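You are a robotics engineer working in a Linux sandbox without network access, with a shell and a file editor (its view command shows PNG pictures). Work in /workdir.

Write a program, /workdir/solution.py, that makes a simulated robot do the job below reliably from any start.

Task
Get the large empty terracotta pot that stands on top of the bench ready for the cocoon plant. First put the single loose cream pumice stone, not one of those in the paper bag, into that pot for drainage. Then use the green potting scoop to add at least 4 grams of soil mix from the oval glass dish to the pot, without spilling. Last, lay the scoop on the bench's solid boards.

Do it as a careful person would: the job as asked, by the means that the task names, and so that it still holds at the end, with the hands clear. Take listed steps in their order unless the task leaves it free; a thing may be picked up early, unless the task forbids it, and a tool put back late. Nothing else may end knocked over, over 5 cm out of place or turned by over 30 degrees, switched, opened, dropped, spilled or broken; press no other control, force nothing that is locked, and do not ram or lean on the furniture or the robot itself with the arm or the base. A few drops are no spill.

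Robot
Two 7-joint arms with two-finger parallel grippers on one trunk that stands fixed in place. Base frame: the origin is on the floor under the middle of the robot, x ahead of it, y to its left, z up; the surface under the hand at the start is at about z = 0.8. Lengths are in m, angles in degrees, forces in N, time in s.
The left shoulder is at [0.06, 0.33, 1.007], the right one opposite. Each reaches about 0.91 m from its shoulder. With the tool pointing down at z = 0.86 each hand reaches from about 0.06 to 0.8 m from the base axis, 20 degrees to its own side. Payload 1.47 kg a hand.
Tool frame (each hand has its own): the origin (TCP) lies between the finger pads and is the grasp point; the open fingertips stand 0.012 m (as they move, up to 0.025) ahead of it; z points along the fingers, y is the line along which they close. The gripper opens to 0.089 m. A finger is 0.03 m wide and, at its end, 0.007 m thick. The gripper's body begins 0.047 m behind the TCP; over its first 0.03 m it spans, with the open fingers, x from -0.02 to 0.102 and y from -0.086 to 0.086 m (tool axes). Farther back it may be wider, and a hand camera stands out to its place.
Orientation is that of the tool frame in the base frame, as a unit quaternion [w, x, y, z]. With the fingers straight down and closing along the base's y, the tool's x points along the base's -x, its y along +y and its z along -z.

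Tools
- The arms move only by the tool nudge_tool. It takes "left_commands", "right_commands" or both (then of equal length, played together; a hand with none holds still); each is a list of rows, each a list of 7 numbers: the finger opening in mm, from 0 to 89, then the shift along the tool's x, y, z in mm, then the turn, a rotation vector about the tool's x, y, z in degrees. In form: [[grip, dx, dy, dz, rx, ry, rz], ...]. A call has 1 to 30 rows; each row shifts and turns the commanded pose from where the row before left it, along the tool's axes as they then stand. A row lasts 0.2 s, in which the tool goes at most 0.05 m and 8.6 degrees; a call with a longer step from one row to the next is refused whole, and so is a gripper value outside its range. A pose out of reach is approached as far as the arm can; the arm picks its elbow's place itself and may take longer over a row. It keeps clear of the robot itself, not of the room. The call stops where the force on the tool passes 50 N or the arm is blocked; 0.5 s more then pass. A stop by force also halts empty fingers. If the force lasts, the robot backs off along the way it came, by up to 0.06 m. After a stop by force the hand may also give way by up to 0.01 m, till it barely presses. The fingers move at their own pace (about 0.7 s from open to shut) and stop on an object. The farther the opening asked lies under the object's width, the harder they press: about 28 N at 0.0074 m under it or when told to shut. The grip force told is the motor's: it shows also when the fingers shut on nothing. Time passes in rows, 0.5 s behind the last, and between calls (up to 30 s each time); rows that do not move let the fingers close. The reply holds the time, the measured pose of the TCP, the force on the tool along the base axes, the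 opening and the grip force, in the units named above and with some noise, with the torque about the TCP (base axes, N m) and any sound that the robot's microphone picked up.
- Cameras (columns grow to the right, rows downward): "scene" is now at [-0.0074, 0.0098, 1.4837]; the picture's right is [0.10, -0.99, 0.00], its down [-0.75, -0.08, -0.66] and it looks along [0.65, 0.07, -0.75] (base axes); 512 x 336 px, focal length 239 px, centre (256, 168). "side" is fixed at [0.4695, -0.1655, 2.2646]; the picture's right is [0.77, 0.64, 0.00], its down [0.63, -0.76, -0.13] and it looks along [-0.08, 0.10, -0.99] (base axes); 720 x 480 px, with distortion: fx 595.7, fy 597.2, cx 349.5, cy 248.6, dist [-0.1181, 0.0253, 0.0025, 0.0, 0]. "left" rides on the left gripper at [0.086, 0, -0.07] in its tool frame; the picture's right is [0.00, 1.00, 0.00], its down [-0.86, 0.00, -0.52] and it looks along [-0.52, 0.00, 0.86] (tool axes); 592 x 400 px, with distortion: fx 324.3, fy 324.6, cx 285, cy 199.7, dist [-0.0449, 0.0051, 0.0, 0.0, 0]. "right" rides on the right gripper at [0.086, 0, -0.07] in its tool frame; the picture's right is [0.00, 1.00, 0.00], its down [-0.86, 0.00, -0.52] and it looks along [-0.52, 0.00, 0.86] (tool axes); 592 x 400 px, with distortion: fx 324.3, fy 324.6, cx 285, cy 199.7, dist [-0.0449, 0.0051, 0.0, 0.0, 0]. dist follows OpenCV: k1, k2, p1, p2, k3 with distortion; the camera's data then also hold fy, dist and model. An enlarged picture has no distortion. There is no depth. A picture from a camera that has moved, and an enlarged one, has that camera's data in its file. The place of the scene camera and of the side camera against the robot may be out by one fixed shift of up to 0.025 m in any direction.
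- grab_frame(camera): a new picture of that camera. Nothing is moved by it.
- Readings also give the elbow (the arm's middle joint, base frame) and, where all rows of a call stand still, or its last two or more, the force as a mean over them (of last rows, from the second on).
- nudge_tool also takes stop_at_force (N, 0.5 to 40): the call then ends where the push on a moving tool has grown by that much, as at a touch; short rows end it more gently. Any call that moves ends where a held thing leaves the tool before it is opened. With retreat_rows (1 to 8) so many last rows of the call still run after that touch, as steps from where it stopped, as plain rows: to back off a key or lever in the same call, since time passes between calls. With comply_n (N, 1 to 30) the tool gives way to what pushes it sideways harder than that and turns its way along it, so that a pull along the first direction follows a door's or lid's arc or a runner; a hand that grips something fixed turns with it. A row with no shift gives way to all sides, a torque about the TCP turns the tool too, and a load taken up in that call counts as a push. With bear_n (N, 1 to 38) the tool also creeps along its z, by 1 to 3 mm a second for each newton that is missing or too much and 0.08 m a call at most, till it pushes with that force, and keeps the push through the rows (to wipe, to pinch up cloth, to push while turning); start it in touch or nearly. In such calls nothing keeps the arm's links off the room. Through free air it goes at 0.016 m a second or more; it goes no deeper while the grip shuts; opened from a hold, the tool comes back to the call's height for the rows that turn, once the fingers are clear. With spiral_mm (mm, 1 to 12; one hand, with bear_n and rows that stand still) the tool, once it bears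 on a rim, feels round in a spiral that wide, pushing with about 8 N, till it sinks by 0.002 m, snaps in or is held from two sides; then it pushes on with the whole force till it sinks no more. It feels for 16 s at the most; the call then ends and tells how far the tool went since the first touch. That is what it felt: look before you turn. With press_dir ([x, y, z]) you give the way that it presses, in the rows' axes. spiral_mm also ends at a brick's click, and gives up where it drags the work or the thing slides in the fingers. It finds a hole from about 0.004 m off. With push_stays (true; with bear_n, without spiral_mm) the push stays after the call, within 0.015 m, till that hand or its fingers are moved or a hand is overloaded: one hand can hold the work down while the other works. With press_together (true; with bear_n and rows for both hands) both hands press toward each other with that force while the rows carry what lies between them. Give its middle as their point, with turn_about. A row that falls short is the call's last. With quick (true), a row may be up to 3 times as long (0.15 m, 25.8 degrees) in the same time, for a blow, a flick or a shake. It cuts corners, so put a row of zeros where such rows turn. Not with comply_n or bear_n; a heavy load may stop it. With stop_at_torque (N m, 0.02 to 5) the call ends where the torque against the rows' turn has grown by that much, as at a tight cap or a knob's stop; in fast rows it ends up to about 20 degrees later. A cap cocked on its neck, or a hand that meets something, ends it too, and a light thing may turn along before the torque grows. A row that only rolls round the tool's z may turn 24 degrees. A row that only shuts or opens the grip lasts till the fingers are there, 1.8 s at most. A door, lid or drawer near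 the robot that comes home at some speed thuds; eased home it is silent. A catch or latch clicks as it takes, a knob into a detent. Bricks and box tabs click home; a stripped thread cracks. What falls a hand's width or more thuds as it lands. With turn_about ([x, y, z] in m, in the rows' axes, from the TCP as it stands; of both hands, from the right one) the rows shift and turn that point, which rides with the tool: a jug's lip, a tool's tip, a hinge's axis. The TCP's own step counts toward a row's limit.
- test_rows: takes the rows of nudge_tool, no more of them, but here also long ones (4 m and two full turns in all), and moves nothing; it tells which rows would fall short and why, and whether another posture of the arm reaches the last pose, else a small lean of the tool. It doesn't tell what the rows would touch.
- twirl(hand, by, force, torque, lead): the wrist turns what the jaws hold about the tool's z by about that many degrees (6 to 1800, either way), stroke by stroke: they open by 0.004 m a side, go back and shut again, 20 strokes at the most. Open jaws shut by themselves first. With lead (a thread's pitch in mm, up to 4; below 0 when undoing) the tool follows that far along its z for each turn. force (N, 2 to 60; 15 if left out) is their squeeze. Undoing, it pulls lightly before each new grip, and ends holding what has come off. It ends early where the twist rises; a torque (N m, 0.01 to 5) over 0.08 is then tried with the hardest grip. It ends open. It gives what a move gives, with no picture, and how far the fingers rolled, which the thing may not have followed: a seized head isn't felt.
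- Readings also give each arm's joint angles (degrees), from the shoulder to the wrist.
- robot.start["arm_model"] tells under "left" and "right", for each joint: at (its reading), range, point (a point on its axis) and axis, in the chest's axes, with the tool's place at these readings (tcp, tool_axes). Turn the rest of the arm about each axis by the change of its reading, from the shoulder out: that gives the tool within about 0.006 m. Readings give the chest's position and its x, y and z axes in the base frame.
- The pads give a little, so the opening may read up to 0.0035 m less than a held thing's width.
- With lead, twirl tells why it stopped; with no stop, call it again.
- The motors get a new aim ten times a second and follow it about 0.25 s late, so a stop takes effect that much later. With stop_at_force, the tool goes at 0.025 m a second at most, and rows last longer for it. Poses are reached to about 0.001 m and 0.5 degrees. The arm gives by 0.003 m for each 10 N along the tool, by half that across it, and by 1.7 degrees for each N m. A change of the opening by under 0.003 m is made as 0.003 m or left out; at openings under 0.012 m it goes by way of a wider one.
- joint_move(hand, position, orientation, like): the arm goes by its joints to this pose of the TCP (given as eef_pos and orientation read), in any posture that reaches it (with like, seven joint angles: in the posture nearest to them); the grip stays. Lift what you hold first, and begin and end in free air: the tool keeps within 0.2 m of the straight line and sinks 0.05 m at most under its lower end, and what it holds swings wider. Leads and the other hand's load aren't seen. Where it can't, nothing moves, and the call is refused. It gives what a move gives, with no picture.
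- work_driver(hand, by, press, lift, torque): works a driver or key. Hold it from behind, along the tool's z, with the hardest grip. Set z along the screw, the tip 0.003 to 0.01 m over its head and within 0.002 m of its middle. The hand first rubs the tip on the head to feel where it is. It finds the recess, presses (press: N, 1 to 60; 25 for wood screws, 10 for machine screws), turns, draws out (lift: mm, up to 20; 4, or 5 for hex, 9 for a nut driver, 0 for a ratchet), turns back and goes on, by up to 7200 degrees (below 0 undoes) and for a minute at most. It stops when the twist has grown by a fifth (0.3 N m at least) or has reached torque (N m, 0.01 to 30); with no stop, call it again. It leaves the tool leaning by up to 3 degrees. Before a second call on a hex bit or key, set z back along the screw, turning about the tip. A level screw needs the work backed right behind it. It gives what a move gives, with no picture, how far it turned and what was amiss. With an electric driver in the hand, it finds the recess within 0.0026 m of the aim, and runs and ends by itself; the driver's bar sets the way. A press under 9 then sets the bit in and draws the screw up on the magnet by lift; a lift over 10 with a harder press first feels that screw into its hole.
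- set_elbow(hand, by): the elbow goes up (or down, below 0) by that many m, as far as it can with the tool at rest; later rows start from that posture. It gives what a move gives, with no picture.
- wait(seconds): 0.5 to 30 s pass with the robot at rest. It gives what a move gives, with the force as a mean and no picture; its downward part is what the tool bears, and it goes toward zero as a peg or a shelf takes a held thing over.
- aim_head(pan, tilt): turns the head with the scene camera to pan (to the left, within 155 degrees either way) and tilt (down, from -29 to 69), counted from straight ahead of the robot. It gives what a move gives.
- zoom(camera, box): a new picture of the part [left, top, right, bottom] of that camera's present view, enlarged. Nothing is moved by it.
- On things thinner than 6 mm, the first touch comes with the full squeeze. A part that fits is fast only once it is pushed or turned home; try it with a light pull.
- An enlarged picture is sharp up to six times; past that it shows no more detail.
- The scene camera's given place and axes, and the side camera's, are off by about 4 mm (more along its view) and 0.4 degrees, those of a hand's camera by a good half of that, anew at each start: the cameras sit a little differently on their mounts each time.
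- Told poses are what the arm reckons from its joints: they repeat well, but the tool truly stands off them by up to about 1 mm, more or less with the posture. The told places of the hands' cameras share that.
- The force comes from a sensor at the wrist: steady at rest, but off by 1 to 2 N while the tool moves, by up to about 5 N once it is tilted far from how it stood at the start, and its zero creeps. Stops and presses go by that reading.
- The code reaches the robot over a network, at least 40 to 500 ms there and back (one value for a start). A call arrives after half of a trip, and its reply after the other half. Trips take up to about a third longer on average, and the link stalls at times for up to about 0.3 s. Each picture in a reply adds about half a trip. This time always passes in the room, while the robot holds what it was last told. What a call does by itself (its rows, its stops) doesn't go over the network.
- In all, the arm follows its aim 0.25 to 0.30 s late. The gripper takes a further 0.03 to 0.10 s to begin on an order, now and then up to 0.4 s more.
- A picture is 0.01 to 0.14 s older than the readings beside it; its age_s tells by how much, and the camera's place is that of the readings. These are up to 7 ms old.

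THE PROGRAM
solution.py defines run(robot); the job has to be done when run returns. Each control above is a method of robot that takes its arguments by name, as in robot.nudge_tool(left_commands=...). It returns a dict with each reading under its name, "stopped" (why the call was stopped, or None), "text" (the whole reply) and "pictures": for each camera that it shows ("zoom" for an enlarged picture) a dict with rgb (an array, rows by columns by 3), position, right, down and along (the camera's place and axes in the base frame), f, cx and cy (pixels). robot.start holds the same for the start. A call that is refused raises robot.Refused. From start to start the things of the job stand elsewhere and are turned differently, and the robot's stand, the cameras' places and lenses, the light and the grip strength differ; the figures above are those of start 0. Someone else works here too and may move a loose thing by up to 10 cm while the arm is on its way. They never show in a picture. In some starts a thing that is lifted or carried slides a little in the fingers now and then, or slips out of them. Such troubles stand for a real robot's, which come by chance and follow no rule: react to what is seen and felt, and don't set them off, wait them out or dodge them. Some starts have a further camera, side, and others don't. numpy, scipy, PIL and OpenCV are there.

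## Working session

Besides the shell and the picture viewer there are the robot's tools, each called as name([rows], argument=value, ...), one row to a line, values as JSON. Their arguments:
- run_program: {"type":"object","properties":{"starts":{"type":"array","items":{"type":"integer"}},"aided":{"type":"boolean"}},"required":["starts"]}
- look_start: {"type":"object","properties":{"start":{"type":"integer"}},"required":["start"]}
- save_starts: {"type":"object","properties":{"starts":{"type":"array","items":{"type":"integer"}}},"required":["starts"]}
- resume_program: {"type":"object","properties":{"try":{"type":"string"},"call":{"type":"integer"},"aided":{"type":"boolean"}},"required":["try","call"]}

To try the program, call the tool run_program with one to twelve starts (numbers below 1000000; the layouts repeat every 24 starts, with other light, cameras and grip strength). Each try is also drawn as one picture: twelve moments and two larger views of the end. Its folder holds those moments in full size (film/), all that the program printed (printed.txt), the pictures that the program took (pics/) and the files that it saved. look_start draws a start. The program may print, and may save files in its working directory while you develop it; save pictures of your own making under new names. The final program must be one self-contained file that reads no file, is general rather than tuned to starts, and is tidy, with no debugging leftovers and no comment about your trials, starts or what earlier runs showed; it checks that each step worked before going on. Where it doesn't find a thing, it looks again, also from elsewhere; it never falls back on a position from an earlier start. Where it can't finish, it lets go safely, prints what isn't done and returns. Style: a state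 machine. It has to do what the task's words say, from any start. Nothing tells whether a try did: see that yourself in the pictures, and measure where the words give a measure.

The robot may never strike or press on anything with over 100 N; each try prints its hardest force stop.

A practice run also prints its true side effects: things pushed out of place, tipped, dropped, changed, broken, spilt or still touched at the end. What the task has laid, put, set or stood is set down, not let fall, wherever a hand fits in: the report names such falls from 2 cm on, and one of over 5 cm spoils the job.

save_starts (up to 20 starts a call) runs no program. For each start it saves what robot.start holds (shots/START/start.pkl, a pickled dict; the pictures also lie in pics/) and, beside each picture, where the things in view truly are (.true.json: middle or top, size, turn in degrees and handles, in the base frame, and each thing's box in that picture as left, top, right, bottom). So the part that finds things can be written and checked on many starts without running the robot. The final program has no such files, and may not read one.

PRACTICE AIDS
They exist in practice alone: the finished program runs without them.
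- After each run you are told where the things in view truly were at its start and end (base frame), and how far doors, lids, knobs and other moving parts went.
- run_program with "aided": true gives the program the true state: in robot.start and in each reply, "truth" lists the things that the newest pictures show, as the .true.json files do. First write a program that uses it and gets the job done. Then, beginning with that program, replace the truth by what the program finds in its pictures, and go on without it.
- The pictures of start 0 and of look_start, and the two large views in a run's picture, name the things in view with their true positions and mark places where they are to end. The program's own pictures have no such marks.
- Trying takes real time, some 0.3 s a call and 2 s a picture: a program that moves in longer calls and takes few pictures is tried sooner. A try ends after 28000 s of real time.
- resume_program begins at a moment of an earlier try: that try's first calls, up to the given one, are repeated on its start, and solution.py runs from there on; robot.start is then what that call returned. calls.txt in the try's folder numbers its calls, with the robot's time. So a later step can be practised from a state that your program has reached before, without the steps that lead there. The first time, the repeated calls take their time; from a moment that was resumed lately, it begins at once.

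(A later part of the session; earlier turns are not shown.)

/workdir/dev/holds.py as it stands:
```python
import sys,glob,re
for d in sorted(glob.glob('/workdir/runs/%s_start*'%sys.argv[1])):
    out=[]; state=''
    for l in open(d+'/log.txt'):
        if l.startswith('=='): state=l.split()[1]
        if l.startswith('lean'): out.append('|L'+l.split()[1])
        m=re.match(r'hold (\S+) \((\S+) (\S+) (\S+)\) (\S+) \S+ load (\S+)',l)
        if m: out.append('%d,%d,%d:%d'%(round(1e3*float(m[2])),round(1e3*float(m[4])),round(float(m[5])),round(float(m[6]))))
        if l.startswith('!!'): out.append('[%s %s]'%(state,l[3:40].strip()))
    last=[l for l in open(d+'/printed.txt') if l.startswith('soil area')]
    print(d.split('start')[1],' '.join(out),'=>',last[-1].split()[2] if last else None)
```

View /tmp/s.png

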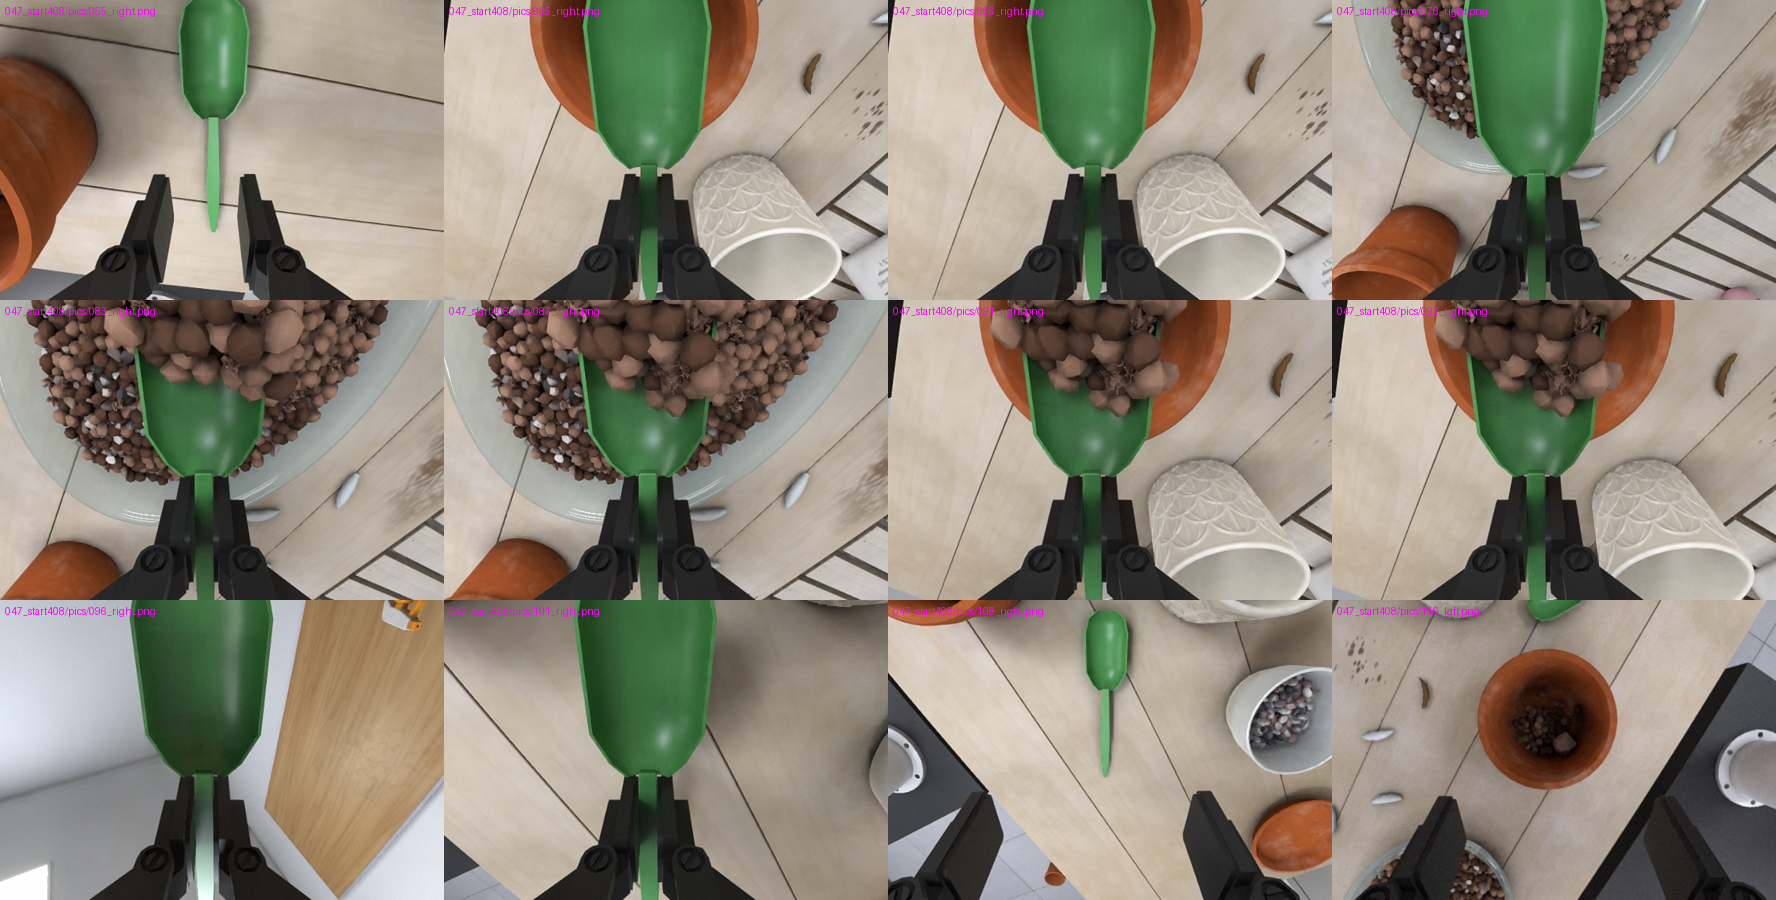

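run_program(starts=[329,336,343,344,361,364,389,390,391,394,194,410])

```text
start 329: the program ran to its end; ended at 212 s after 118 calls; force stops 0; side effects: none; picture: runs/048_start329/film.png
truly, at the start (base frame, m): pumice stone middle [0.237, 0.481, 0.811], turned 87.0 degrees; large terracotta pot middle [0.34, -0.113, 0.849], turned 61.0 degrees; green potting scoop middle [0.456, -0.363, 0.804], turned -78.0 degrees; oval glass dish middle [0.39, 0.15, 0.826], turned -90.0 degrees; potting bench top [0.46, 0.1, 0.8], turned -90.0 degrees; cream glazed pot middle [0.575, -0.285, 0.858], turned -90.0 degrees; shrivelled leaf middle [0.543, -0.132, 0.803], turned -55.0 degrees; cocoon plant leaf middle [0.528, 0.022, 0.805], turned 40.0 degrees; cocoon plant leaf middle [0.583, 0.091, 0.805], turned -70.0 degrees; cocoon plant leaf middle [0.572, -0.053, 0.805], turned -140.0 degrees; sprung prong of the tweezer spoon middle [0.565, 0.311, 0.805], turned to -0.0 degrees (shut 0.0, open 15.0); tool drawer middle [0.416, 0.1, 0.705], slid to 0.0 (shut 0.0, open 0.32); tweezer spoon middle [0.581, 0.335, 0.805], turned 70.0 degrees; pebble cup middle [0.575, -0.445, 0.838], turned -90.0 degrees
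truly, at the end (base frame, m): pumice stone middle [0.31, -0.128, 0.815], turned -74.0 degrees; large terracotta pot middle [0.34, -0.113, 0.849], turned 61.0 degrees; green potting scoop middle [0.415, -0.334, 0.804], turned 60.0 degrees; oval glass dish middle [0.39, 0.15, 0.826], turned -90.0 degrees; potting bench top [0.46, 0.1, 0.8], turned -90.0 degrees; lid middle [0.6, 0.655, 0.894], turned -90.0 degrees; pebble cup middle [0.575, -0.445, 0.838], turned -90.0 degrees; fertiliser jar middle [0.6, 0.655, 0.849], turned -90.0 degrees; fertiliser saucer middle [0.625, 0.49, 0.809], turned -90.0 degrees; cream glazed pot middle [0.575, -0.285, 0.858], turned -90.0 degrees; tweezer spoon middle [0.581, 0.335, 0.805], turned 70.0 degrees; pot saucer middle [0.575, -0.66, 0.81], turned -90.0 degrees; sprung prong of the tweezer spoon middle [0.565, 0.311, 0.805], turned to -0.0 degrees (shut 0.0, open 15.0); moisture meter middle [0.675, -0.618, 0.813], turned -90.0 degrees
truly, parts that move: sprung prong of the tweezer spoon turns from 0 (shut) to 15 (open) degrees: -0 at the start, -0 to -0 on the way, -0 at the end; tool drawer slides from 0 (shut) to 320 (open) mm: 0 at the start, 0 to 0 on the way, 0 at the end; label drawer slides from 0 (shut) to 320 (open) mm: 0 at the start, 0 to 0 on the way, 0 at the end; kitchen scale tare button slides from 0 (shut) to 2 (open) mm: -0 at the start, -0 to -0 on the way, -0 at the end; cloth drawer slides from 0 (shut) to 320 (open) mm: 0 at the start, 0 to 0 on the way, 0 at the end
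soil area 37.9 poured 17.1 {'survey': 2, 'dig': 2, 'pour': 2}
Done: the stone and the soil mix are in the pot, and the scoop lies on the bench.

start 336: the program ran to its end; ended at 152 s after 98 calls; force stops 0; side effects: none; picture: runs/048_start336/film.png
truly, at the start (base frame, m): pumice stone middle [0.36, 0.382, 0.811], turned -6.0 degrees; large terracotta pot middle [0.388, -0.229, 0.849], turned -116.0 degrees; green potting scoop middle [0.402, -0.37, 0.804], turned 9.0 degrees; oval glass dish middle [0.39, 0.1, 0.826], turned -90.0 degrees; potting bench top [0.46, 0.05, 0.8], turned -90.0 degrees; cream glazed pot middle [0.575, -0.335, 0.858], turned -90.0 degrees; cocoon plant leaf middle [0.528, -0.028, 0.805], turned 40.0 degrees; cocoon plant leaf middle [0.583, 0.041, 0.805], turned -70.0 degrees; shrivelled leaf middle [0.543, -0.182, 0.803], turned -55.0 degrees; sprung prong of the tweezer spoon middle [0.565, 0.261, 0.805], turned to -0.0 degrees (shut 0.0, open 15.0); pebble cup middle [0.575, -0.495, 0.838], turned -90.0 degrees; cocoon plant leaf middle [0.572, -0.103, 0.805], turned -140.0 degrees; tool drawer middle [0.416, 0.05, 0.705], slid to 0.0 (shut 0.0, open 0.32); tweezer spoon middle [0.581, 0.285, 0.805], turned 70.0 degrees
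truly, at the end (base frame, m): pumice stone middle [0.369, -0.241, 0.815], turned -41.0 degrees; large terracotta pot middle [0.388, -0.229, 0.849], turned -116.0 degrees; green potting scoop middle [0.405, -0.415, 0.804], turned 63.0 degrees; oval glass dish middle [0.39, 0.1, 0.826], turned -90.0 degrees; potting bench top [0.46, 0.05, 0.8], turned -90.0 degrees; lid middle [0.6, 0.605, 0.894], turned -90.0 degrees; pebble cup middle [0.575, -0.495, 0.838], turned -90.0 degrees; fertiliser jar middle [0.6, 0.605, 0.849], turned -90.0 degrees; cream glazed pot middle [0.575, -0.335, 0.858], turned -90.0 degrees; fertiliser saucer middle [0.625, 0.44, 0.809], turned -90.0 degrees; kitchen scale tare button middle [0.509, 0.74, 0.819], slid to -0.0 (shut 0.0, open 0.002); moisture meter middle [0.675, -0.668, 0.813], turned -90.0 degrees; tweezer spoon middle [0.581, 0.285, 0.805], turned 70.0 degrees; pot saucer middle [0.575, -0.71, 0.81], turned -90.0 degrees; sprung prong of the tweezer spoon middle [0.565, 0.261, 0.805], turned to -0.0 degrees (shut 0.0, open 15.0)
truly, parts that move: sprung prong of the tweezer spoon turns from 0 (shut) to 15 (open) degrees: -0 at the start, -0 to -0 on the way, -0 at the end; tool drawer slides from 0 (shut) to 320 (open) mm: 0 at the start, 0 to 0 on the way, 0 at the end; cloth drawer slides from 0 (shut) to 320 (open) mm: 0 at the start, 0 to 0 on the way, 0 at the end; kitchen scale tare button slides from 0 (shut) to 2 (open) mm: -0 at the start, -0 to -0 on the way, -0 at the end; label drawer slides from 0 (shut) to 320 (open) mm: 0 at the start, 0 to 0 on the way, 0 at the end
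soil area 28.2 poured 12.4 {'survey': 2}
Done: the stone and the soil mix are in the pot, and the scoop lies on the bench.

start 343: the program ran to its end; ended at 194 s after 108 calls; force stops 0; side effects: none; picture: runs/048_start343/film.png
truly, at the start (base frame, m): pumice stone middle [0.336, 0.402, 0.811], turned -177.0 degrees; large terracotta pot middle [0.387, -0.175, 0.849], turned 113.0 degrees; green potting scoop middle [0.453, -0.373, 0.804], turned 50.0 degrees; oval glass dish middle [0.44, 0.15, 0.826], turned -90.0 degrees; potting bench top [0.51, 0.1, 0.8], turned -90.0 degrees; cocoon plant leaf middle [0.578, 0.023, 0.805], turned 40.0 degrees; cocoon plant leaf middle [0.633, 0.091, 0.805], turned -70.0 degrees
truly, at the end (base frame, m): pumice stone middle [0.394, -0.184, 0.818], turned 119.0 degrees; large terracotta pot middle [0.387, -0.175, 0.849], turned 113.0 degrees; green potting scoop middle [0.456, -0.418, 0.804], turned 30.0 degrees; oval glass dish middle [0.44, 0.15, 0.826], turned -90.0 degrees; potting bench top [0.51, 0.1, 0.8], turned -90.0 degrees; lid middle [0.65, 0.655, 0.894], turned -90.0 degrees; pebble cup middle [0.625, -0.445, 0.838], turned -90.0 degrees; fertiliser jar middle [0.65, 0.655, 0.849], turned -90.0 degrees; cream glazed pot middle [0.625, -0.285, 0.858], turned -90.0 degrees; fertiliser saucer middle [0.675, 0.49, 0.809], turned -90.0 degrees; pot saucer middle [0.625, -0.66, 0.81], turned -90.0 degrees; tweezer spoon middle [0.631, 0.335, 0.805], turned 70.0 degrees; sprung prong of the tweezer spoon middle [0.615, 0.311, 0.805], turned to -0.0 degrees (shut 0.0, open 15.0)
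truly, parts that move: sprung prong of the tweezer spoon turns from 0 (shut) to 15 (open) degrees: -0 at the start, -0 to -0 on the way, -0 at the end; label drawer slides from 0 (shut) to 320 (open) mm: 0 at the start, 0 to 0 on the way, 0 at the end; tool drawer slides from 0 (shut) to 320 (open) mm: 0 at the start, 0 to 0 on the way, 0 at the end; kitchen scale tare button slides from 0 (shut) to 2 (open) mm: -0 at the start, -0 to -0 on the way, -0 at the end; cloth drawer slides from 0 (shut) to 320 (open) mm: 0 at the start, 0 to 0 on the way, 0 at the end
soil area 31.6 poured 13.4 {'survey': 2}
Done: the stone and the soil mix are in the pot, and the scoop lies on the bench.

start 344: the program ran to its end; ended at 220 s after 147 calls; force stops 0; side effects: none; picture: runs/048_start344/film.png
truly, at the start (base frame, m): pumice stone middle [0.534, 0.436, 0.811], turned 17.0 degrees; large terracotta pot middle [0.4, -0.15, 0.849], turned -90.0 degrees; green potting scoop middle [0.4, -0.41, 0.804], turned -135.0 degrees; oval glass dish middle [0.368, 0.12, 0.826], turned 86.0 degrees; potting bench top [0.46, 0.05, 0.8], turned -90.0 degrees; cream glazed pot middle [0.575, -0.335, 0.858], turned -90.0 degrees; shrivelled leaf middle [0.543, -0.182, 0.803], turned -55.0 degrees; cocoon plant leaf middle [0.572, -0.103, 0.805], turned -140.0 degrees; pebble cup middle [0.575, -0.495, 0.838], turned -90.0 degrees; cocoon plant leaf middle [0.528, -0.028, 0.805], turned 40.0 degrees; cocoon plant leaf middle [0.583, 0.041, 0.805], turned -70.0 degrees; sprung prong of the tweezer spoon middle [0.565, 0.261, 0.805], turned to -0.0 degrees (shut 0.0, open 15.0)
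truly, at the end (base frame, m): pumice stone middle [0.414, -0.131, 0.818], turned -60.0 degrees; large terracotta pot middle [0.4, -0.15, 0.849], turned -90.0 degrees; green potting scoop middle [0.418, -0.409, 0.804], turned 63.0 degrees; oval glass dish middle [0.368, 0.12, 0.826], turned 86.0 degrees; potting bench top [0.46, 0.05, 0.8], turned -90.0 degrees; lid middle [0.6, 0.605, 0.894], turned -90.0 degrees; pebble cup middle [0.575, -0.495, 0.838], turned -90.0 degrees; fertiliser jar middle [0.6, 0.605, 0.849], turned -90.0 degrees; cream glazed pot middle [0.575, -0.335, 0.858], turned -90.0 degrees; fertiliser saucer middle [0.625, 0.44, 0.809], turned -90.0 degrees; kitchen scale tare button middle [0.509, 0.74, 0.819], slid to -0.0 (shut 0.0, open 0.002); moisture meter middle [0.675, -0.668, 0.813], turned -90.0 degrees; tweezer spoon middle [0.581, 0.285, 0.805], turned 70.0 degrees; pot saucer middle [0.575, -0.71, 0.81], turned -90.0 degrees; sprung prong of the tweezer spoon middle [0.565, 0.261, 0.805], turned to -0.0 degrees (shut 0.0, open 15.0)
truly, parts that move: sprung prong of the tweezer spoon turns from 0 (shut) to 15 (open) degrees: -0 at the start, -0 to -0 on the way, -0 at the end; kitchen scale tare button slides from 0 (shut) to 2 (open) mm: -0 at the start, -0 to -0 on the way, -0 at the end; tool drawer slides from 0 (shut) to 320 (open) mm: 0 at the start, 0 to 0 on the way, 0 at the end; label drawer slides from 0 (shut) to 320 (open) mm: 0 at the start, 0 to 0 on the way, 0 at the end; cloth drawer slides from 0 (shut) to 320 (open) mm: 0 at the start, 0 to 0 on the way, 0 at the end
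place_stone: the left hand lost what it held
size_stone: the stone is not where it seemed to be
size_stone: the stone is not where it seemed to be
soil area 28.6 poured 14.5 {'survey': 6, 'find_stone': 4, 'size_stone': 4, 'pick_stone': 2, 'place_stone': 2, 'recover': 3, 'check_stone': 2}
Done: the stone and the soil mix are in the pot, and the scoop lies on the bench.

start 361: the program ran to its end; ended at 227 s after 128 calls; force stops 0; side effects: none; picture: runs/048_start361/film.png
truly, at the start (base frame, m): pumice stone middle [0.357, 0.313, 0.811], turned -39.0 degrees; large terracotta pot middle [0.408, -0.222, 0.849], turned 143.0 degrees; green potting scoop middle [0.343, -0.392, 0.804], turned -148.0 degrees; oval glass dish middle [0.361, 0.105, 0.826], turned -88.0 degrees; potting bench top [0.46, 0.05, 0.8], turned -90.0 degrees; cocoon plant leaf middle [0.528, -0.028, 0.805], turned 40.0 degrees; cream glazed pot middle [0.575, -0.335, 0.858], turned -90.0 degrees; shrivelled leaf middle [0.543, -0.182, 0.803], turned -55.0 degrees; cocoon plant leaf middle [0.583, 0.041, 0.805], turned -70.0 degrees; cocoon plant leaf middle [0.572, -0.103, 0.805], turned -140.0 degrees
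truly, at the end (base frame, m): pumice stone middle [0.415, -0.229, 0.818], turned -160.0 degrees; large terracotta pot middle [0.413, -0.23, 0.849], turned 143.0 degrees; green potting scoop middle [0.361, -0.402, 0.804], turned 31.0 degrees; oval glass dish middle [0.361, 0.105, 0.826], turned -88.0 degrees; potting bench top [0.46, 0.05, 0.8], turned -90.0 degrees; lid middle [0.6, 0.605, 0.894], turned -90.0 degrees; pebble cup middle [0.575, -0.495, 0.838], turned -90.0 degrees; fertiliser jar middle [0.6, 0.605, 0.849], turned -90.0 degrees; cream glazed pot middle [0.575, -0.335, 0.858], turned -90.0 degrees; fertiliser saucer middle [0.625, 0.44, 0.809], turned -90.0 degrees; kitchen scale tare button middle [0.509, 0.74, 0.819], slid to -0.0 (shut 0.0, open 0.002); moisture meter middle [0.675, -0.668, 0.813], turned -90.0 degrees; pot saucer middle [0.575, -0.71, 0.81], turned -90.0 degrees; tweezer spoon middle [0.581, 0.285, 0.805], turned 70.0 degrees; sprung prong of the tweezer spoon middle [0.565, 0.261, 0.805], turned to -0.0 degrees (shut 0.0, open 15.0)
truly, parts that move: kitchen scale tare button slides from 0 (shut) to 2 (open) mm: -0 at the start, -0 to -0 on the way, -0 at the end; sprung prong of the tweezer spoon turns from 0 (shut) to 15 (open) degrees: -0 at the start, -0 to -0 on the way, -0 at the end; tool drawer slides from 0 (shut) to 320 (open) mm: 0 at the start, 0 to 0 on the way, 0 at the end; label drawer slides from 0 (shut) to 320 (open) mm: 0 at the start, 0 to 0 on the way, 0 at the end; cloth drawer slides from 0 (shut) to 320 (open) mm: 0 at the start, 0 to 0 on the way, 0 at the end
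pour: soil stays in the scoop
recover: the right hand lost what it held
soil area 51.7 poured 12.8 {'survey': 3, 'pick_scoop': 2, 'recover': 2}
Done: the stone and the soil mix are in the pot, and the scoop lies on the bench.

start 364: the program ran to its end; ended at 225 s after 127 calls; force stops 0; side effects: none; picture: runs/048_start364/film.png
truly, at the start (base frame, m): pumice stone middle [0.514, 0.363, 0.811], turned 177.0 degrees; large terracotta pot middle [0.418, -0.123, 0.849], turned -176.0 degrees; green potting scoop middle [0.348, -0.296, 0.804], turned 154.0 degrees; oval glass dish middle [0.398, 0.137, 0.826], turned -90.0 degrees; potting bench top [0.51, 0.05, 0.8], turned -90.0 degrees; shrivelled leaf middle [0.593, -0.182, 0.803], turned -55.0 degrees; cocoon plant leaf middle [0.578, -0.028, 0.805], turned 40.0 degrees; cocoon plant leaf middle [0.622, -0.103, 0.805], turned -140.0 degrees; cream glazed pot middle [0.625, -0.335, 0.858], turned -90.0 degrees
truly, at the end (base frame, m): pumice stone middle [0.435, -0.108, 0.819], turned 116.0 degrees; large terracotta pot middle [0.418, -0.123, 0.849], turned -176.0 degrees; green potting scoop middle [0.383, -0.354, 0.804], turned 61.0 degrees; oval glass dish middle [0.398, 0.137, 0.826], turned -90.0 degrees; potting bench top [0.51, 0.05, 0.8], turned -90.0 degrees; lid middle [0.65, 0.605, 0.894], turned -90.0 degrees; pebble cup middle [0.625, -0.495, 0.838], turned -90.0 degrees; fertiliser jar middle [0.65, 0.605, 0.849], turned -90.0 degrees; cream glazed pot middle [0.625, -0.335, 0.858], turned -90.0 degrees; fertiliser saucer middle [0.675, 0.44, 0.809], turned -90.0 degrees; kitchen scale tare button middle [0.559, 0.74, 0.819], slid to -0.0 (shut 0.0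, open 0.002)
truly, parts that move: kitchen scale tare button slides from 0 (shut) to 2 (open) mm: -0 at the start, -0 to -0 on the way, -0 at the end; tool drawer slides from 0 (shut) to 320 (open) mm: 0 at the start, 0 to 0 on the way, 0 at the end; sprung prong of the tweezer spoon turns from 0 (shut) to 15 (open) degrees: -0 at the start, -0 to -0 on the way, -0 at the end; label drawer slides from 0 (shut) to 320 (open) mm: 0 at the start, 0 to 0 on the way, 0 at the end; cloth drawer slides from 0 (shut) to 320 (open) mm: 0 at the start, 0 to 0 on the way, 0 at the end
pour: soil stays in the scoop
soil area 48.1 poured 11.8 {'survey': 3, 'pick_scoop': 2}
Done: the stone and the soil mix are in the pot, and the scoop lies on the bench.

start 389: the program ran to its end; ended at 206 s after 124 calls; force stops 0; side effects: green potting scoop was let fall 5 cm into its place; picture: runs/048_start389/film.png
truly, at the start (base frame, m): pumice stone middle [0.286, 0.346, 0.811], turned 179.0 degrees; large terracotta pot middle [0.359, -0.159, 0.849], turned 82.0 degrees; green potting scoop middle [0.329, -0.382, 0.804], turned 8.0 degrees; oval glass dish middle [0.324, 0.122, 0.826], turned -104.0 degrees; potting bench top [0.46, 0.05, 0.8], turned -90.0 degrees; cocoon plant leaf middle [0.528, -0.027, 0.805], turned 40.0 degrees; cocoon plant leaf middle [0.583, 0.041, 0.805], turned -70.0 degrees
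truly, at the end (base frame, m): pumice stone middle [0.374, -0.151, 0.815], turned 62.0 degrees; large terracotta pot middle [0.359, -0.159, 0.849], turned 82.0 degrees; green potting scoop middle [0.332, -0.408, 0.804], turned 61.0 degrees; oval glass dish middle [0.324, 0.122, 0.826], turned -104.0 degrees; potting bench top [0.46, 0.05, 0.8], turned -90.0 degrees; lid middle [0.6, 0.605, 0.894], turned -90.0 degrees; pebble cup middle [0.575, -0.495, 0.838], turned -90.0 degrees; fertiliser jar middle [0.6, 0.605, 0.849], turned -90.0 degrees; cream glazed pot middle [0.575, -0.335, 0.858], turned -90.0 degrees; fertiliser saucer middle [0.625, 0.44, 0.809], turned -90.0 degrees; kitchen scale tare button middle [0.509, 0.74, 0.819], slid to -0.0 (shut 0.0, open 0.002); moisture meter middle [0.675, -0.668, 0.813], turned -90.0 degrees; tweezer spoon middle [0.581, 0.285, 0.805], turned 70.0 degrees; pot saucer middle [0.575, -0.71, 0.81], turned -90.0 degrees; sprung prong of the tweezer spoon middle [0.565, 0.261, 0.805], turned to -0.0 degrees (shut 0.0, open 15.0)
truly, parts that move: sprung prong of the tweezer spoon turns from 0 (shut) to 15 (open) degrees: -0 at the start, -0 to -0 on the way, -0 at the end; kitchen scale tare button slides from 0 (shut) to 2 (open) mm: -0 at the start, -0 to -0 on the way, -0 at the end; tool drawer slides from 0 (shut) to 320 (open) mm: 0 at the start, 0 to 0 on the way, 0 at the end; label drawer slides from 0 (shut) to 320 (open) mm: 0 at the start, 0 to 0 on the way, 0 at the end; cloth drawer slides from 0 (shut) to 320 (open) mm: 0 at the start, 0 to 0 on the way, 0 at the end
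pick_scoop: the right hand lost what it held
soil area 32.9 poured 14.1 {'survey': 3, 'pick_scoop': 2}
Done: the stone and the soil mix are in the pot, and the scoop lies on the bench.

start 390: the program ran to its end; ended at 170 s after 98 calls; force stops 0; side effects: none; picture: runs/048_start390/film.png
truly, at the start (base frame, m): pumice stone middle [0.468, 0.358, 0.811], turned 89.0 degrees; large terracotta pot middle [0.471, -0.194, 0.849], turned -80.0 degrees; green potting scoop middle [0.395, -0.336, 0.804], turned -19.0 degrees; oval glass dish middle [0.369, 0.105, 0.826], turned -80.0 degrees; potting bench top [0.51, 0.05, 0.8], turned -90.0 degrees; cream glazed pot middle [0.625, -0.335, 0.858], turned -90.0 degrees; shrivelled leaf middle [0.593, -0.182, 0.803], turned -55.0 degrees; cocoon plant leaf middle [0.578, -0.028, 0.805], turned 40.0 degrees; cocoon plant leaf middle [0.633, 0.041, 0.805], turned -70.0 degrees; cocoon plant leaf middle [0.622, -0.103, 0.805], turned -140.0 degrees; pebble cup middle [0.625, -0.495, 0.838], turned -90.0 degrees; sprung prong of the tweezer spoon middle [0.615, 0.261, 0.805], turned to -0.0 degrees (shut 0.0, open 15.0)
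truly, at the end (base frame, m): pumice stone middle [0.496, -0.181, 0.815], turned 127.0 degrees; large terracotta pot middle [0.471, -0.194, 0.849], turned -80.0 degrees; green potting scoop middle [0.397, -0.439, 0.804], turned 60.0 degrees; oval glass dish middle [0.369, 0.105, 0.826], turned -80.0 degrees; potting bench top [0.51, 0.05, 0.8], turned -90.0 degrees; lid middle [0.65, 0.605, 0.894], turned -90.0 degrees; pebble cup middle [0.625, -0.495, 0.838], turned -90.0 degrees; fertiliser jar middle [0.65, 0.605, 0.849], turned -90.0 degrees; cream glazed pot middle [0.625, -0.335, 0.858], turned -90.0 degrees; fertiliser saucer middle [0.675, 0.44, 0.809], turned -90.0 degrees; kitchen scale tare button middle [0.559, 0.74, 0.819], slid to -0.0 (shut 0.0, open 0.002)
truly, parts that move: sprung prong of the tweezer spoon turns from 0 (shut) to 15 (open) degrees: -0 at the start, -0 to -0 on the way, -0 at the end; kitchen scale tare button slides from 0 (shut) to 2 (open) mm: -0 at the start, -0 to -0 on the way, -0 at the end; label drawer slides from 0 (shut) to 320 (open) mm: 0 at the start, 0 to 0 on the way, 0 at the end; tool drawer slides from 0 (shut) to 320 (open) mm: 0 at the start, 0 to 0 on the way, 0 at the end; cloth drawer slides from 0 (shut) to 320 (open) mm: 0 at the start, 0 to 0 on the way, 0 at the end
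soil area 32.3 poured 11.8 {'survey': 2}
Done: the stone and the soil mix are in the pot, and the scoop lies on the bench.

start 391: the program ran to its end; ended at 112 s after 80 calls; force stops 0; side effects: big spoon was dropped, not set down; green potting scoop was let fall 12 cm into its place; picture: runs/048_start391/film.png
truly, at the start (base frame, m): pumice stone middle [0.337, 0.402, 0.811], turned -177.0 degrees; large terracotta pot middle [0.387, -0.175, 0.849], turned 113.0 degrees; green potting scoop middle [0.453, -0.374, 0.804], turned 50.0 degrees; oval glass dish middle [0.44, 0.15, 0.826], turned -90.0 degrees; potting bench top [0.51, 0.1, 0.8], turned -90.0 degrees; cocoon plant leaf middle [0.578, 0.022, 0.805], turned 40.0 degrees; cocoon plant leaf middle [0.633, 0.091, 0.805], turned -70.0 degrees
truly, at the end (base frame, m): pumice stone middle [0.402, -0.174, 0.818], turned 110.0 degrees; large terracotta pot middle [0.387, -0.175, 0.849], turned 113.0 degrees; green potting scoop middle [0.605, -0.034, 0.804], turned -167.0 degrees; oval glass dish middle [0.44, 0.15, 0.826], turned -90.0 degrees; potting bench top [0.51, 0.1, 0.8], turned -90.0 degrees; lid middle [0.65, 0.655, 0.894], turned -90.0 degrees; pebble cup middle [0.625, -0.445, 0.838], turned -90.0 degrees; fertiliser jar middle [0.65, 0.655, 0.849], turned -90.0 degrees; cream glazed pot middle [0.625, -0.285, 0.858], turned -90.0 degrees; fertiliser saucer middle [0.675, 0.49, 0.809], turned -90.0 degrees; pot saucer middle [0.625, -0.66, 0.81], turned -90.0 degrees; tweezer spoon middle [0.631, 0.335, 0.805], turned 70.0 degrees; sprung prong of the tweezer spoon middle [0.615, 0.311, 0.805], turned to -0.0 degrees (shut 0.0, open 15.0)
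truly, parts that move: sprung prong of the tweezer spoon turns from 0 (shut) to 15 (open) degrees: -0 at the start, -0 to -0 on the way, -0 at the end; label drawer slides from 0 (shut) to 320 (open) mm: 0 at the start, 0 to 0 on the way, 0 at the end; tool drawer slides from 0 (shut) to 320 (open) mm: 0 at the start, 0 to 0 on the way, 0 at the end; kitchen scale tare button slides from 0 (shut) to 2 (open) mm: -0 at the start, -0 to -0 on the way, -0 at the end; cloth drawer slides from 0 (shut) to 320 (open) mm: 0 at the start, 0 to 0 on the way, 0 at the end
dig: the right hand lost what it held
pick_scoop: the place is out of the right hand's reach
pick_scoop: the place is out of the right hand's reach
pick_scoop: the place is out of the right hand's reach
pick_scoop: the place is out of the right hand's reach
pick_scoop: the place is out of the right hand's reach
pick_scoop: the place is out of the right hand's reach
pick_scoop: the place is out of the right hand's reach
Not done: the pot is not seen to hold 4 g of soil mix; the scoop has not been laid on the boards.

start 394: the program ran to its end; ended at 241 s after 118 calls; force stops 0; side effects: none; picture: runs/048_start394/film.png
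truly, at the start (base frame, m): pumice stone middle [0.52, 0.449, 0.811], turned -158.0 degrees; large terracotta pot middle [0.423, -0.209, 0.849], turned 23.0 degrees; green potting scoop middle [0.332, -0.459, 0.804], turned -97.0 degrees; oval glass dish middle [0.39, 0.05, 0.826], turned -90.0 degrees; potting bench top [0.46, 0.0, 0.8], turned -90.0 degrees; cocoon plant leaf middle [0.528, -0.078, 0.805], turned 40.0 degrees; cocoon plant leaf middle [0.583, -0.009, 0.805], turned -70.0 degrees; sprung prong of the tweezer spoon middle [0.565, 0.211, 0.805], turned to -0.0 degrees (shut 0.0, open 15.0); tool drawer middle [0.416, 0.0, 0.705], slid to 0.0 (shut 0.0, open 0.32); cocoon plant leaf middle [0.572, -0.153, 0.805], turned -140.0 degrees; tweezer spoon middle [0.581, 0.235, 0.805], turned 70.0 degrees; shrivelled leaf middle [0.543, -0.232, 0.803], turned -55.0 degrees
truly, at the end (base frame, m): pumice stone middle [0.406, -0.179, 0.815], turned -153.0 degrees; large terracotta pot middle [0.423, -0.209, 0.849], turned 23.0 degrees; green potting scoop middle [0.392, -0.471, 0.804], turned 60.0 degrees; oval glass dish middle [0.39, 0.05, 0.826], turned -90.0 degrees; potting bench top [0.46, 0.0, 0.8], turned -90.0 degrees; lid middle [0.6, 0.555, 0.894], turned -90.0 degrees; pebble cup middle [0.575, -0.545, 0.838], turned -90.0 degrees; cream glazed pot middle [0.575, -0.385, 0.858], turned -90.0 degrees; fertiliser jar middle [0.6, 0.555, 0.849], turned -90.0 degrees; kitchen scale tare button middle [0.509, 0.69, 0.819], slid to -0.0 (shut 0.0, open 0.002); fertiliser saucer middle [0.625, 0.39, 0.809], turned -90.0 degrees; moisture meter middle [0.675, -0.718, 0.813], turned -90.0 degrees
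truly, parts that move: sprung prong of the tweezer spoon turns from 0 (shut) to 15 (open) degrees: -0 at the start, -0 to -0 on the way, -0 at the end; tool drawer slides from 0 (shut) to 320 (open) mm: 0 at the start, 0 to 0 on the way, 0 at the end; kitchen scale tare button slides from 0 (shut) to 2 (open) mm: -0 at the start, -0 to -0 on the way, -0 at the end; label drawer slides from 0 (shut) to 320 (open) mm: 0 at the start, 0 to 0 on the way, 0 at the end; cloth drawer slides from 0 (shut) to 320 (open) mm: 0 at the start, 0 to 0 on the way, 0 at the end
lay_scoop: the right hand lost what it held
soil area 28.2 poured 11.8 {'survey': 3, 'pick_scoop': 2, 'lay_scoop': 2}
Done: the stone and the soil mix are in the pot, and the scoop lies on the bench.

start 194: the program ran to its end; ended at 169 s after 98 calls; force stops 0; side effects: none; picture: runs/048_start194/film.png
truly, at the start (base frame, m): pumice stone middle [0.346, 0.275, 0.811], turned -63.0 degrees; large terracotta pot middle [0.45, -0.2, 0.849], turned -90.0 degrees; green potting scoop middle [0.341, -0.435, 0.804], turned -72.0 degrees; oval glass dish middle [0.44, 0.05, 0.826], turned -90.0 degrees; potting bench top [0.51, 0.0, 0.8], turned -90.0 degrees; cream glazed pot middle [0.625, -0.385, 0.858], turned -90.0 degrees; shrivelled leaf middle [0.593, -0.232, 0.803], turned -55.0 degrees; cocoon plant leaf middle [0.622, -0.153, 0.805], turned -140.0 degrees
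truly, at the end (base frame, m): pumice stone middle [0.444, -0.2, 0.818], turned -66.0 degrees; large terracotta pot middle [0.45, -0.2, 0.849], turned -90.0 degrees; green potting scoop middle [0.37, -0.432, 0.804], turned 60.0 degrees; oval glass dish middle [0.44, 0.05, 0.826], turned -90.0 degrees; potting bench top [0.51, 0.0, 0.8], turned -90.0 degrees; lid middle [0.65, 0.555, 0.894], turned -90.0 degrees; pebble cup middle [0.625, -0.545, 0.838], turned -90.0 degrees; cream glazed pot middle [0.625, -0.385, 0.858], turned -90.0 degrees; fertiliser jar middle [0.65, 0.555, 0.849], turned -90.0 degrees; kitchen scale tare button middle [0.559, 0.69, 0.819], slid to -0.0 (shut 0.0, open 0.002); fertiliser saucer middle [0.675, 0.39, 0.809], turned -90.0 degrees
truly, parts that move: kitchen scale tare button slides from 0 (shut) to 2 (open) mm: -0 at the start, -0 to -0 on the way, -0 at the end; tool drawer slides from 0 (shut) to 320 (open) mm: 0 at the start, 0 to 0 on the way, 0 at the end; sprung prong of the tweezer spoon turns from 0 (shut) to 15 (open) degrees: -0 at the start, -0 to -0 on the way, -0 at the end; label drawer slides from 0 (shut) to 320 (open) mm: 0 at the start, 0 to 0 on the way, 0 at the end; cloth drawer slides from 0 (shut) to 320 (open) mm: 0 at the start, 0 to 0 on the way, 0 at the end
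soil area 36.6 poured 18.2 {'survey': 2}
Done: the stone and the soil mix are in the pot, and the scoop lies on the bench.

start 410: the program ran to its end; ended at 167 s after 98 calls; force stops 0; side effects: none; picture: runs/048_start410/film.png
truly, at the start (base frame, m): pumice stone middle [0.346, 0.275, 0.811], turned -63.0 degrees; large terracotta pot middle [0.45, -0.2, 0.849], turned -90.0 degrees; green potting scoop middle [0.341, -0.435, 0.804], turned -72.0 degrees; oval glass dish middle [0.44, 0.05, 0.826], turned -90.0 degrees; potting bench top [0.51, 0.0, 0.8], turned -90.0 degrees; cream glazed pot middle [0.625, -0.385, 0.858], turned -90.0 degrees; cocoon plant leaf middle [0.578, -0.078, 0.805], turned 40.0 degrees; cocoon plant leaf middle [0.633, -0.009, 0.805], turned -70.0 degrees; pebble cup middle [0.625, -0.545, 0.838], turned -90.0 degrees; shrivelled leaf middle [0.593, -0.232, 0.803], turned -55.0 degrees; tool drawer middle [0.466, 0.0, 0.705], slid to 0.0 (shut 0.0, open 0.32); sprung prong of the tweezer spoon middle [0.615, 0.211, 0.805], turned to -0.0 degrees (shut 0.0, open 15.0); cocoon plant leaf middle [0.622, -0.153, 0.805], turned -140.0 degrees; tweezer spoon middle [0.631, 0.235, 0.805], turned 70.0 degrees; cloth drawer middle [0.467, -0.533, 0.705], slid to 0.0 (shut 0.0, open 0.32)
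truly, at the end (base frame, m): pumice stone middle [0.45, -0.202, 0.818], turned -65.0 degrees; large terracotta pot middle [0.45, -0.2, 0.849], turned -90.0 degrees; green potting scoop middle [0.371, -0.429, 0.804], turned 60.0 degrees; oval glass dish middle [0.44, 0.05, 0.826], turned -90.0 degrees; potting bench top [0.51, 0.0, 0.8], turned -90.0 degrees; lid middle [0.65, 0.555, 0.894], turned -90.0 degrees; pebble cup middle [0.625, -0.545, 0.838], turned -90.0 degrees; cream glazed pot middle [0.625, -0.385, 0.858], turned -90.0 degrees; fertiliser jar middle [0.65, 0.555, 0.849], turned -90.0 degrees; kitchen scale tare button middle [0.559, 0.69, 0.819], slid to -0.0 (shut 0.0, open 0.002); fertiliser saucer middle [0.675, 0.39, 0.809], turned -90.0 degrees
truly, parts that move: tool drawer slides from 0 (shut) to 320 (open) mm: 0 at the start, 0 to 0 on the way, 0 at the end; sprung prong of the tweezer spoon turns from 0 (shut) to 15 (open) degrees: -0 at the start, -0 to -0 on the way, -0 at the end; cloth drawer slides from 0 (shut) to 320 (open) mm: 0 at the start, 0 to 0 on the way, 0 at the end; kitchen scale tare button slides from 0 (shut) to 2 (open) mm: -0 at the start, -0 to -0 on the way, -0 at the end; label drawer slides from 0 (shut) to 320 (open) mm: 0 at the start, 0 to 0 on the way, 0 at the end
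soil area 30.4 poured 12.2 {'survey': 2}
Done: the stone and the soil mix are in the pot, and the scoop lies on the bench.
```

```bash
cd /workdir/dev; cp final_d.py ../solution.py; python holds.py 048 | cut -c1-330; grep -H rim ../runs/048*/log.txt | cut -c9-; sed -n '/== pick_scoop/,/== give_up/p' ../runs/048_start391/log.txt | cut -c1-150 | head -60
```

```text
194 |L6 1,19,2:0 14,9,10:3 12,10,10:19 8,13,20:18 4,16,23:18 3,15,23:0 3,17,22:0 => 36.6
329 |LNone -6,18,0:0 6,6,1:0 6,6,2:11 3,7,4:11 -1,9,7:11 -2,12,5:0 -2,10,5:0 -6,9,5:5 -6,10,5:6 -5,9,6:6 -5,11,2:0 -6,9,2:0 => 37.9
336 |L6 4,19,1:0 6,8,3:0 5,7,3:11 5,8,3:12 6,8,3:12 2,13,-1:0 -2,9,3:0 => 28.2
343 |L6 -2,20,3:0 4,9,2:0 1,9,2:10 1,10,3:11 0,10,2:11 0,10,3:13 -3,12,4:13 -5,12,10:13 -6,12,10:0 -5,12,10:0 => 31.6
344 [place_stone the left hand lost what it held] [size_stone the stone is not where it seemed to b] [size_stone the stone is not where it seemed to b] |L6 -6,18,2:0 6,7,3:0 6,6,2:14 7,6,2:14 6,7,4:14 2,10,1:0 3,8,2:0 => 28.6
361 |L6 -6,20,1:0 15,9,4:9 15,8,4:16 17,10,7:17 12,9,9:17 14,10,9:7 6,9,9:5 3,11,10:4 [pour soil stays in the scoop] -1,11,14:2 [recover the right hand lost what it held] |L6 -8,20,0:0 => 51.7
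364 |L6 5,14,2:0 16,6,8:9 12,8,8:18 10,8,8:19 10,8,10:19 18,11,8:8 -2,10,8:3 0,9,4:7 [pour soil stays in the scoop] -14,11,8:3 |L6 4,14,1:0 => 48.1
389 |L6 [pick_scoop the right hand lost what it held] |L6 3,15,2:0 -6,6,2:0 -6,5,3:10 -6,4,3:10 -6,4,4:10 -6,5,2:14 -5,6,7:14 -6,5,9:14 -4,4,11:0 -5,2,8:0 => 32.9
390 |L6 -4,17,1:0 5,7,2:0 5,7,3:10 5,6,3:12 5,7,4:12 0,8,2:0 -3,10,5:0 => 32.3
391 |L6 3,15,1:0 [dig the right hand lost what it held] |L6 [pick_scoop the place is out of the right hand's] |L6 [pick_scoop the place is out of the right hand's] |L6 [pick_scoop the place is out of the right hand's] |L6 [pick_scoop the place is out of the right hand's] |L6 [pick_scoop the place is out of the right hand's] |L6 
394 |L6 6,15,1:0 3,12,20:0 3,12,19:11 -1,10,29:11 1,9,31:12 -2,6,30:0 [lay_scoop the right hand lost what it held] |L6 1,20,15:0 => 28.2
410 |L6 -4,18,4:0 2,8,4:0 -2,10,6:10 -3,10,5:12 -6,10,9:12 -7,10,2:0 -6,11,3:0 => 30.4
048_start194/log.txt:rim True 0.0003
048_start329/log.txt:rim True 0.0008
048_start336/log.txt:rim True 0
048_start343/log.txt:rim True -0.0012
048_start344/log.txt:rim True 0.0013
048_start361/log.txt:rim True 0.0015
048_start364/log.txt:rim True 0.003
048_start389/log.txt:rim True 0.0032
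048_start390/log.txt:rim True 0.0038
048_start391/log.txt:rim True 0.0022
048_start394/log.txt:rim True 0.003
048_start410/log.txt:rim True -0.0012
== pick_scoop 57.7
lean 6
  nudge t 60.1 right (0.44 -0.5001 1.159) w 0.0888 F (0 -0.1 -0.5) (4 -10 -24 95 -4 94 -20) None
  joint t 61.6 right (0.4525 -0.3763 1.05) w 0.0888 (10 -20 -16 124 -1 72 -50) None
  nudge t 62.5 right (0.4513 -0.3758 1.028) w 0.0888 F (0.4 -0.1 -0.5) (10 -20 -17 127 -1 68 -51) None
scoop 0.9295 (0.452 -0.372 0.8112) 50
scoop at (0.452 -0.3731 0.8112) 49.35
  nudge t 64.7 right (0.4483 -0.3776 0.8978) w 0.0336 F (0.3 0.1 -0.4) (10 -13 -19 143 1 46 -59) None
scoop 0.9204 (0.452 -0.3731 0.8112) 50
scoop at (0.452 -0.3734 0.8112) 49.62
  nudge t 66.6 right (0.4488 -0.3775 0.8581) w 0.0336 F (0.4 -0.3 -0.3) (11 -7 -20 145 4 39 -62) None
  nudge t 69.3 right (0.449 -0.3777 0.8259) w 0.0336 F (0 -0.2 0.7) (12 -2 -20 147 7 33 -65) stopped in row 10 (right hand): the force on the tool cha
  nudge t 70.2 right (0.449 -0.3777 0.828) w 0.0336 F (0.1 -0.1 -0.2) (12 -3 -20 147 7 33 -64) None
  nudge t 71.5 right (0.449 -0.3778 0.8279) w 0.0096 F (0.2 -0.2 -0.2) (12 -3 -20 147 7 33 -64) None
  nudge t 72.7 right (0.4486 -0.3774 0.8479) w 0.0096 F (0.1 -0.2 0.1) (11 -6 -20 146 5 37 -62) None
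inward (0 0 0)
  nudge t 74.6 right (0.4484 -0.3782 0.98) w 0.0096 F (0.2 -0.3 -0.8) (10 -19 -18 134 -1 61 -57) None
== deepen_grip 74.6
carry (22.07 -18.61 -6.729 134.8 -1.65 63.91 -103.8)
  nudge t 77.7 right (0.421 -0.2324 0.9724) w 0.0096 F (0.4 -0.1 -0.5) (27 -19 -12 135 -3 64 -102) None
pot 0.4216 (0.389 -0.174 0.898)
hold 1 (0.0026 0.0001 0.0149) 0.7337 -0.2211 load 0
  nudge t 79.8 right (0.3915 -0.1784 0.9408) w 0.0096 F (-0.1 -0.4 -0.5) (31 -18 -10 139 5 60 -101) None
  nudge t 81.7 right (0.3915 -0.1784 0.9236) w 0.0096 F (0.8 -0.2 0.2) (31 -17 -10 141 6 56 -102) stopped in row 6 (right hand): the force on the tool
rim True 0.0022
  nudge t 82.7 right (0.3914 -0.1784 0.9235) w 0.0192 F (0.6 -0.2 -0.3) (31 -17 -10 141 6 56 -102) None
  nudge t 84 right (0.3917 -0.1793 0.9141) w 0.0192 F (0.1 -0.2 -0.2) (31 -15 -10 142 6 55 -102) None
  nudge t 85.1 right (0.3916 -0.1794 0.9141) w 0.0096 F (0.1 -0.4 -0.2) (31 -15 -10 142 6 55 -102) None
  nudge t 86.5 right (0.3921 -0.1795 0.9721) w 0.0096 F (0 0 -0.7) (31 -19 -10 135 5 66 -100) None
== dig 86.5
carry (34.09 22.29 10 88.75 -2.941 69.52 -75.41)
  nudge t 89.1 right (0.4798 0.0451 0.965) w 0 F (0.4 0.1 -0.5) (40 18 2 94 1 68 -79) stopped in row 10 (right hand): the held thing left the tool; th
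!! the right hand lost what it held
== recover 89.1
  nudge t 90.6 right (0.4797 0.0451 0.9646) w 0.0888 F (0.3 0 -0.6) (40 18 2 94 1 68 -79) None
== survey 90.6
  nudge t 91.9 right (0.4801 0.0446 1.05) w 0.0888 F (-0.1 -0.1 -0.6) (39 17 2 82 1 81 -79) None
  joint t 94.7 right (0.4404 -0.5 1.16) w 0.0888 (-9 -9 -13 95 -2 94 -22) None
pot 0.8347 (0.3857 -0.1743 0.898)
dish 0.8969 (0.438 0.15 0.84) 90
scoop 0.8608 (0.61 -0.034 0.8112) 195
== pick_scoop 94.7
lean 6
  nudge t 98 right (0.4404 -0.5 1.16) w 0.0888 F (0.3 -0.1 -0.4) (-9 -10 -13 95 -2 94 -22) None
!! the place is out of the right hand's reach
== recover 98
== survey 98
pot 0.8191 (0.386 -0.1742 0.898)
dish 0.8977 (0.438 0.15 0.84) 90
scoop 0.8713 (0.61 -0.034 0.8112) 195
== pick_scoop 98
lean 6
  nudge t 100.4 right (0.4404 -0.5 1.16) w 0.0888 F (0.3 -0.1 -0.5) (-9 -10 -13 95 -2 94 -22) None
!! the place is out of the right hand's reach
== recover 100.4
== survey 100.4
pot 0.8238 (0.3858 -0.174 0.898)
dish 0.8977 (0.438 0.15 0.84) 90
scoop 0.8596 (0.61 -0.034 0.8112) 195
== pick_scoop 100.4
```

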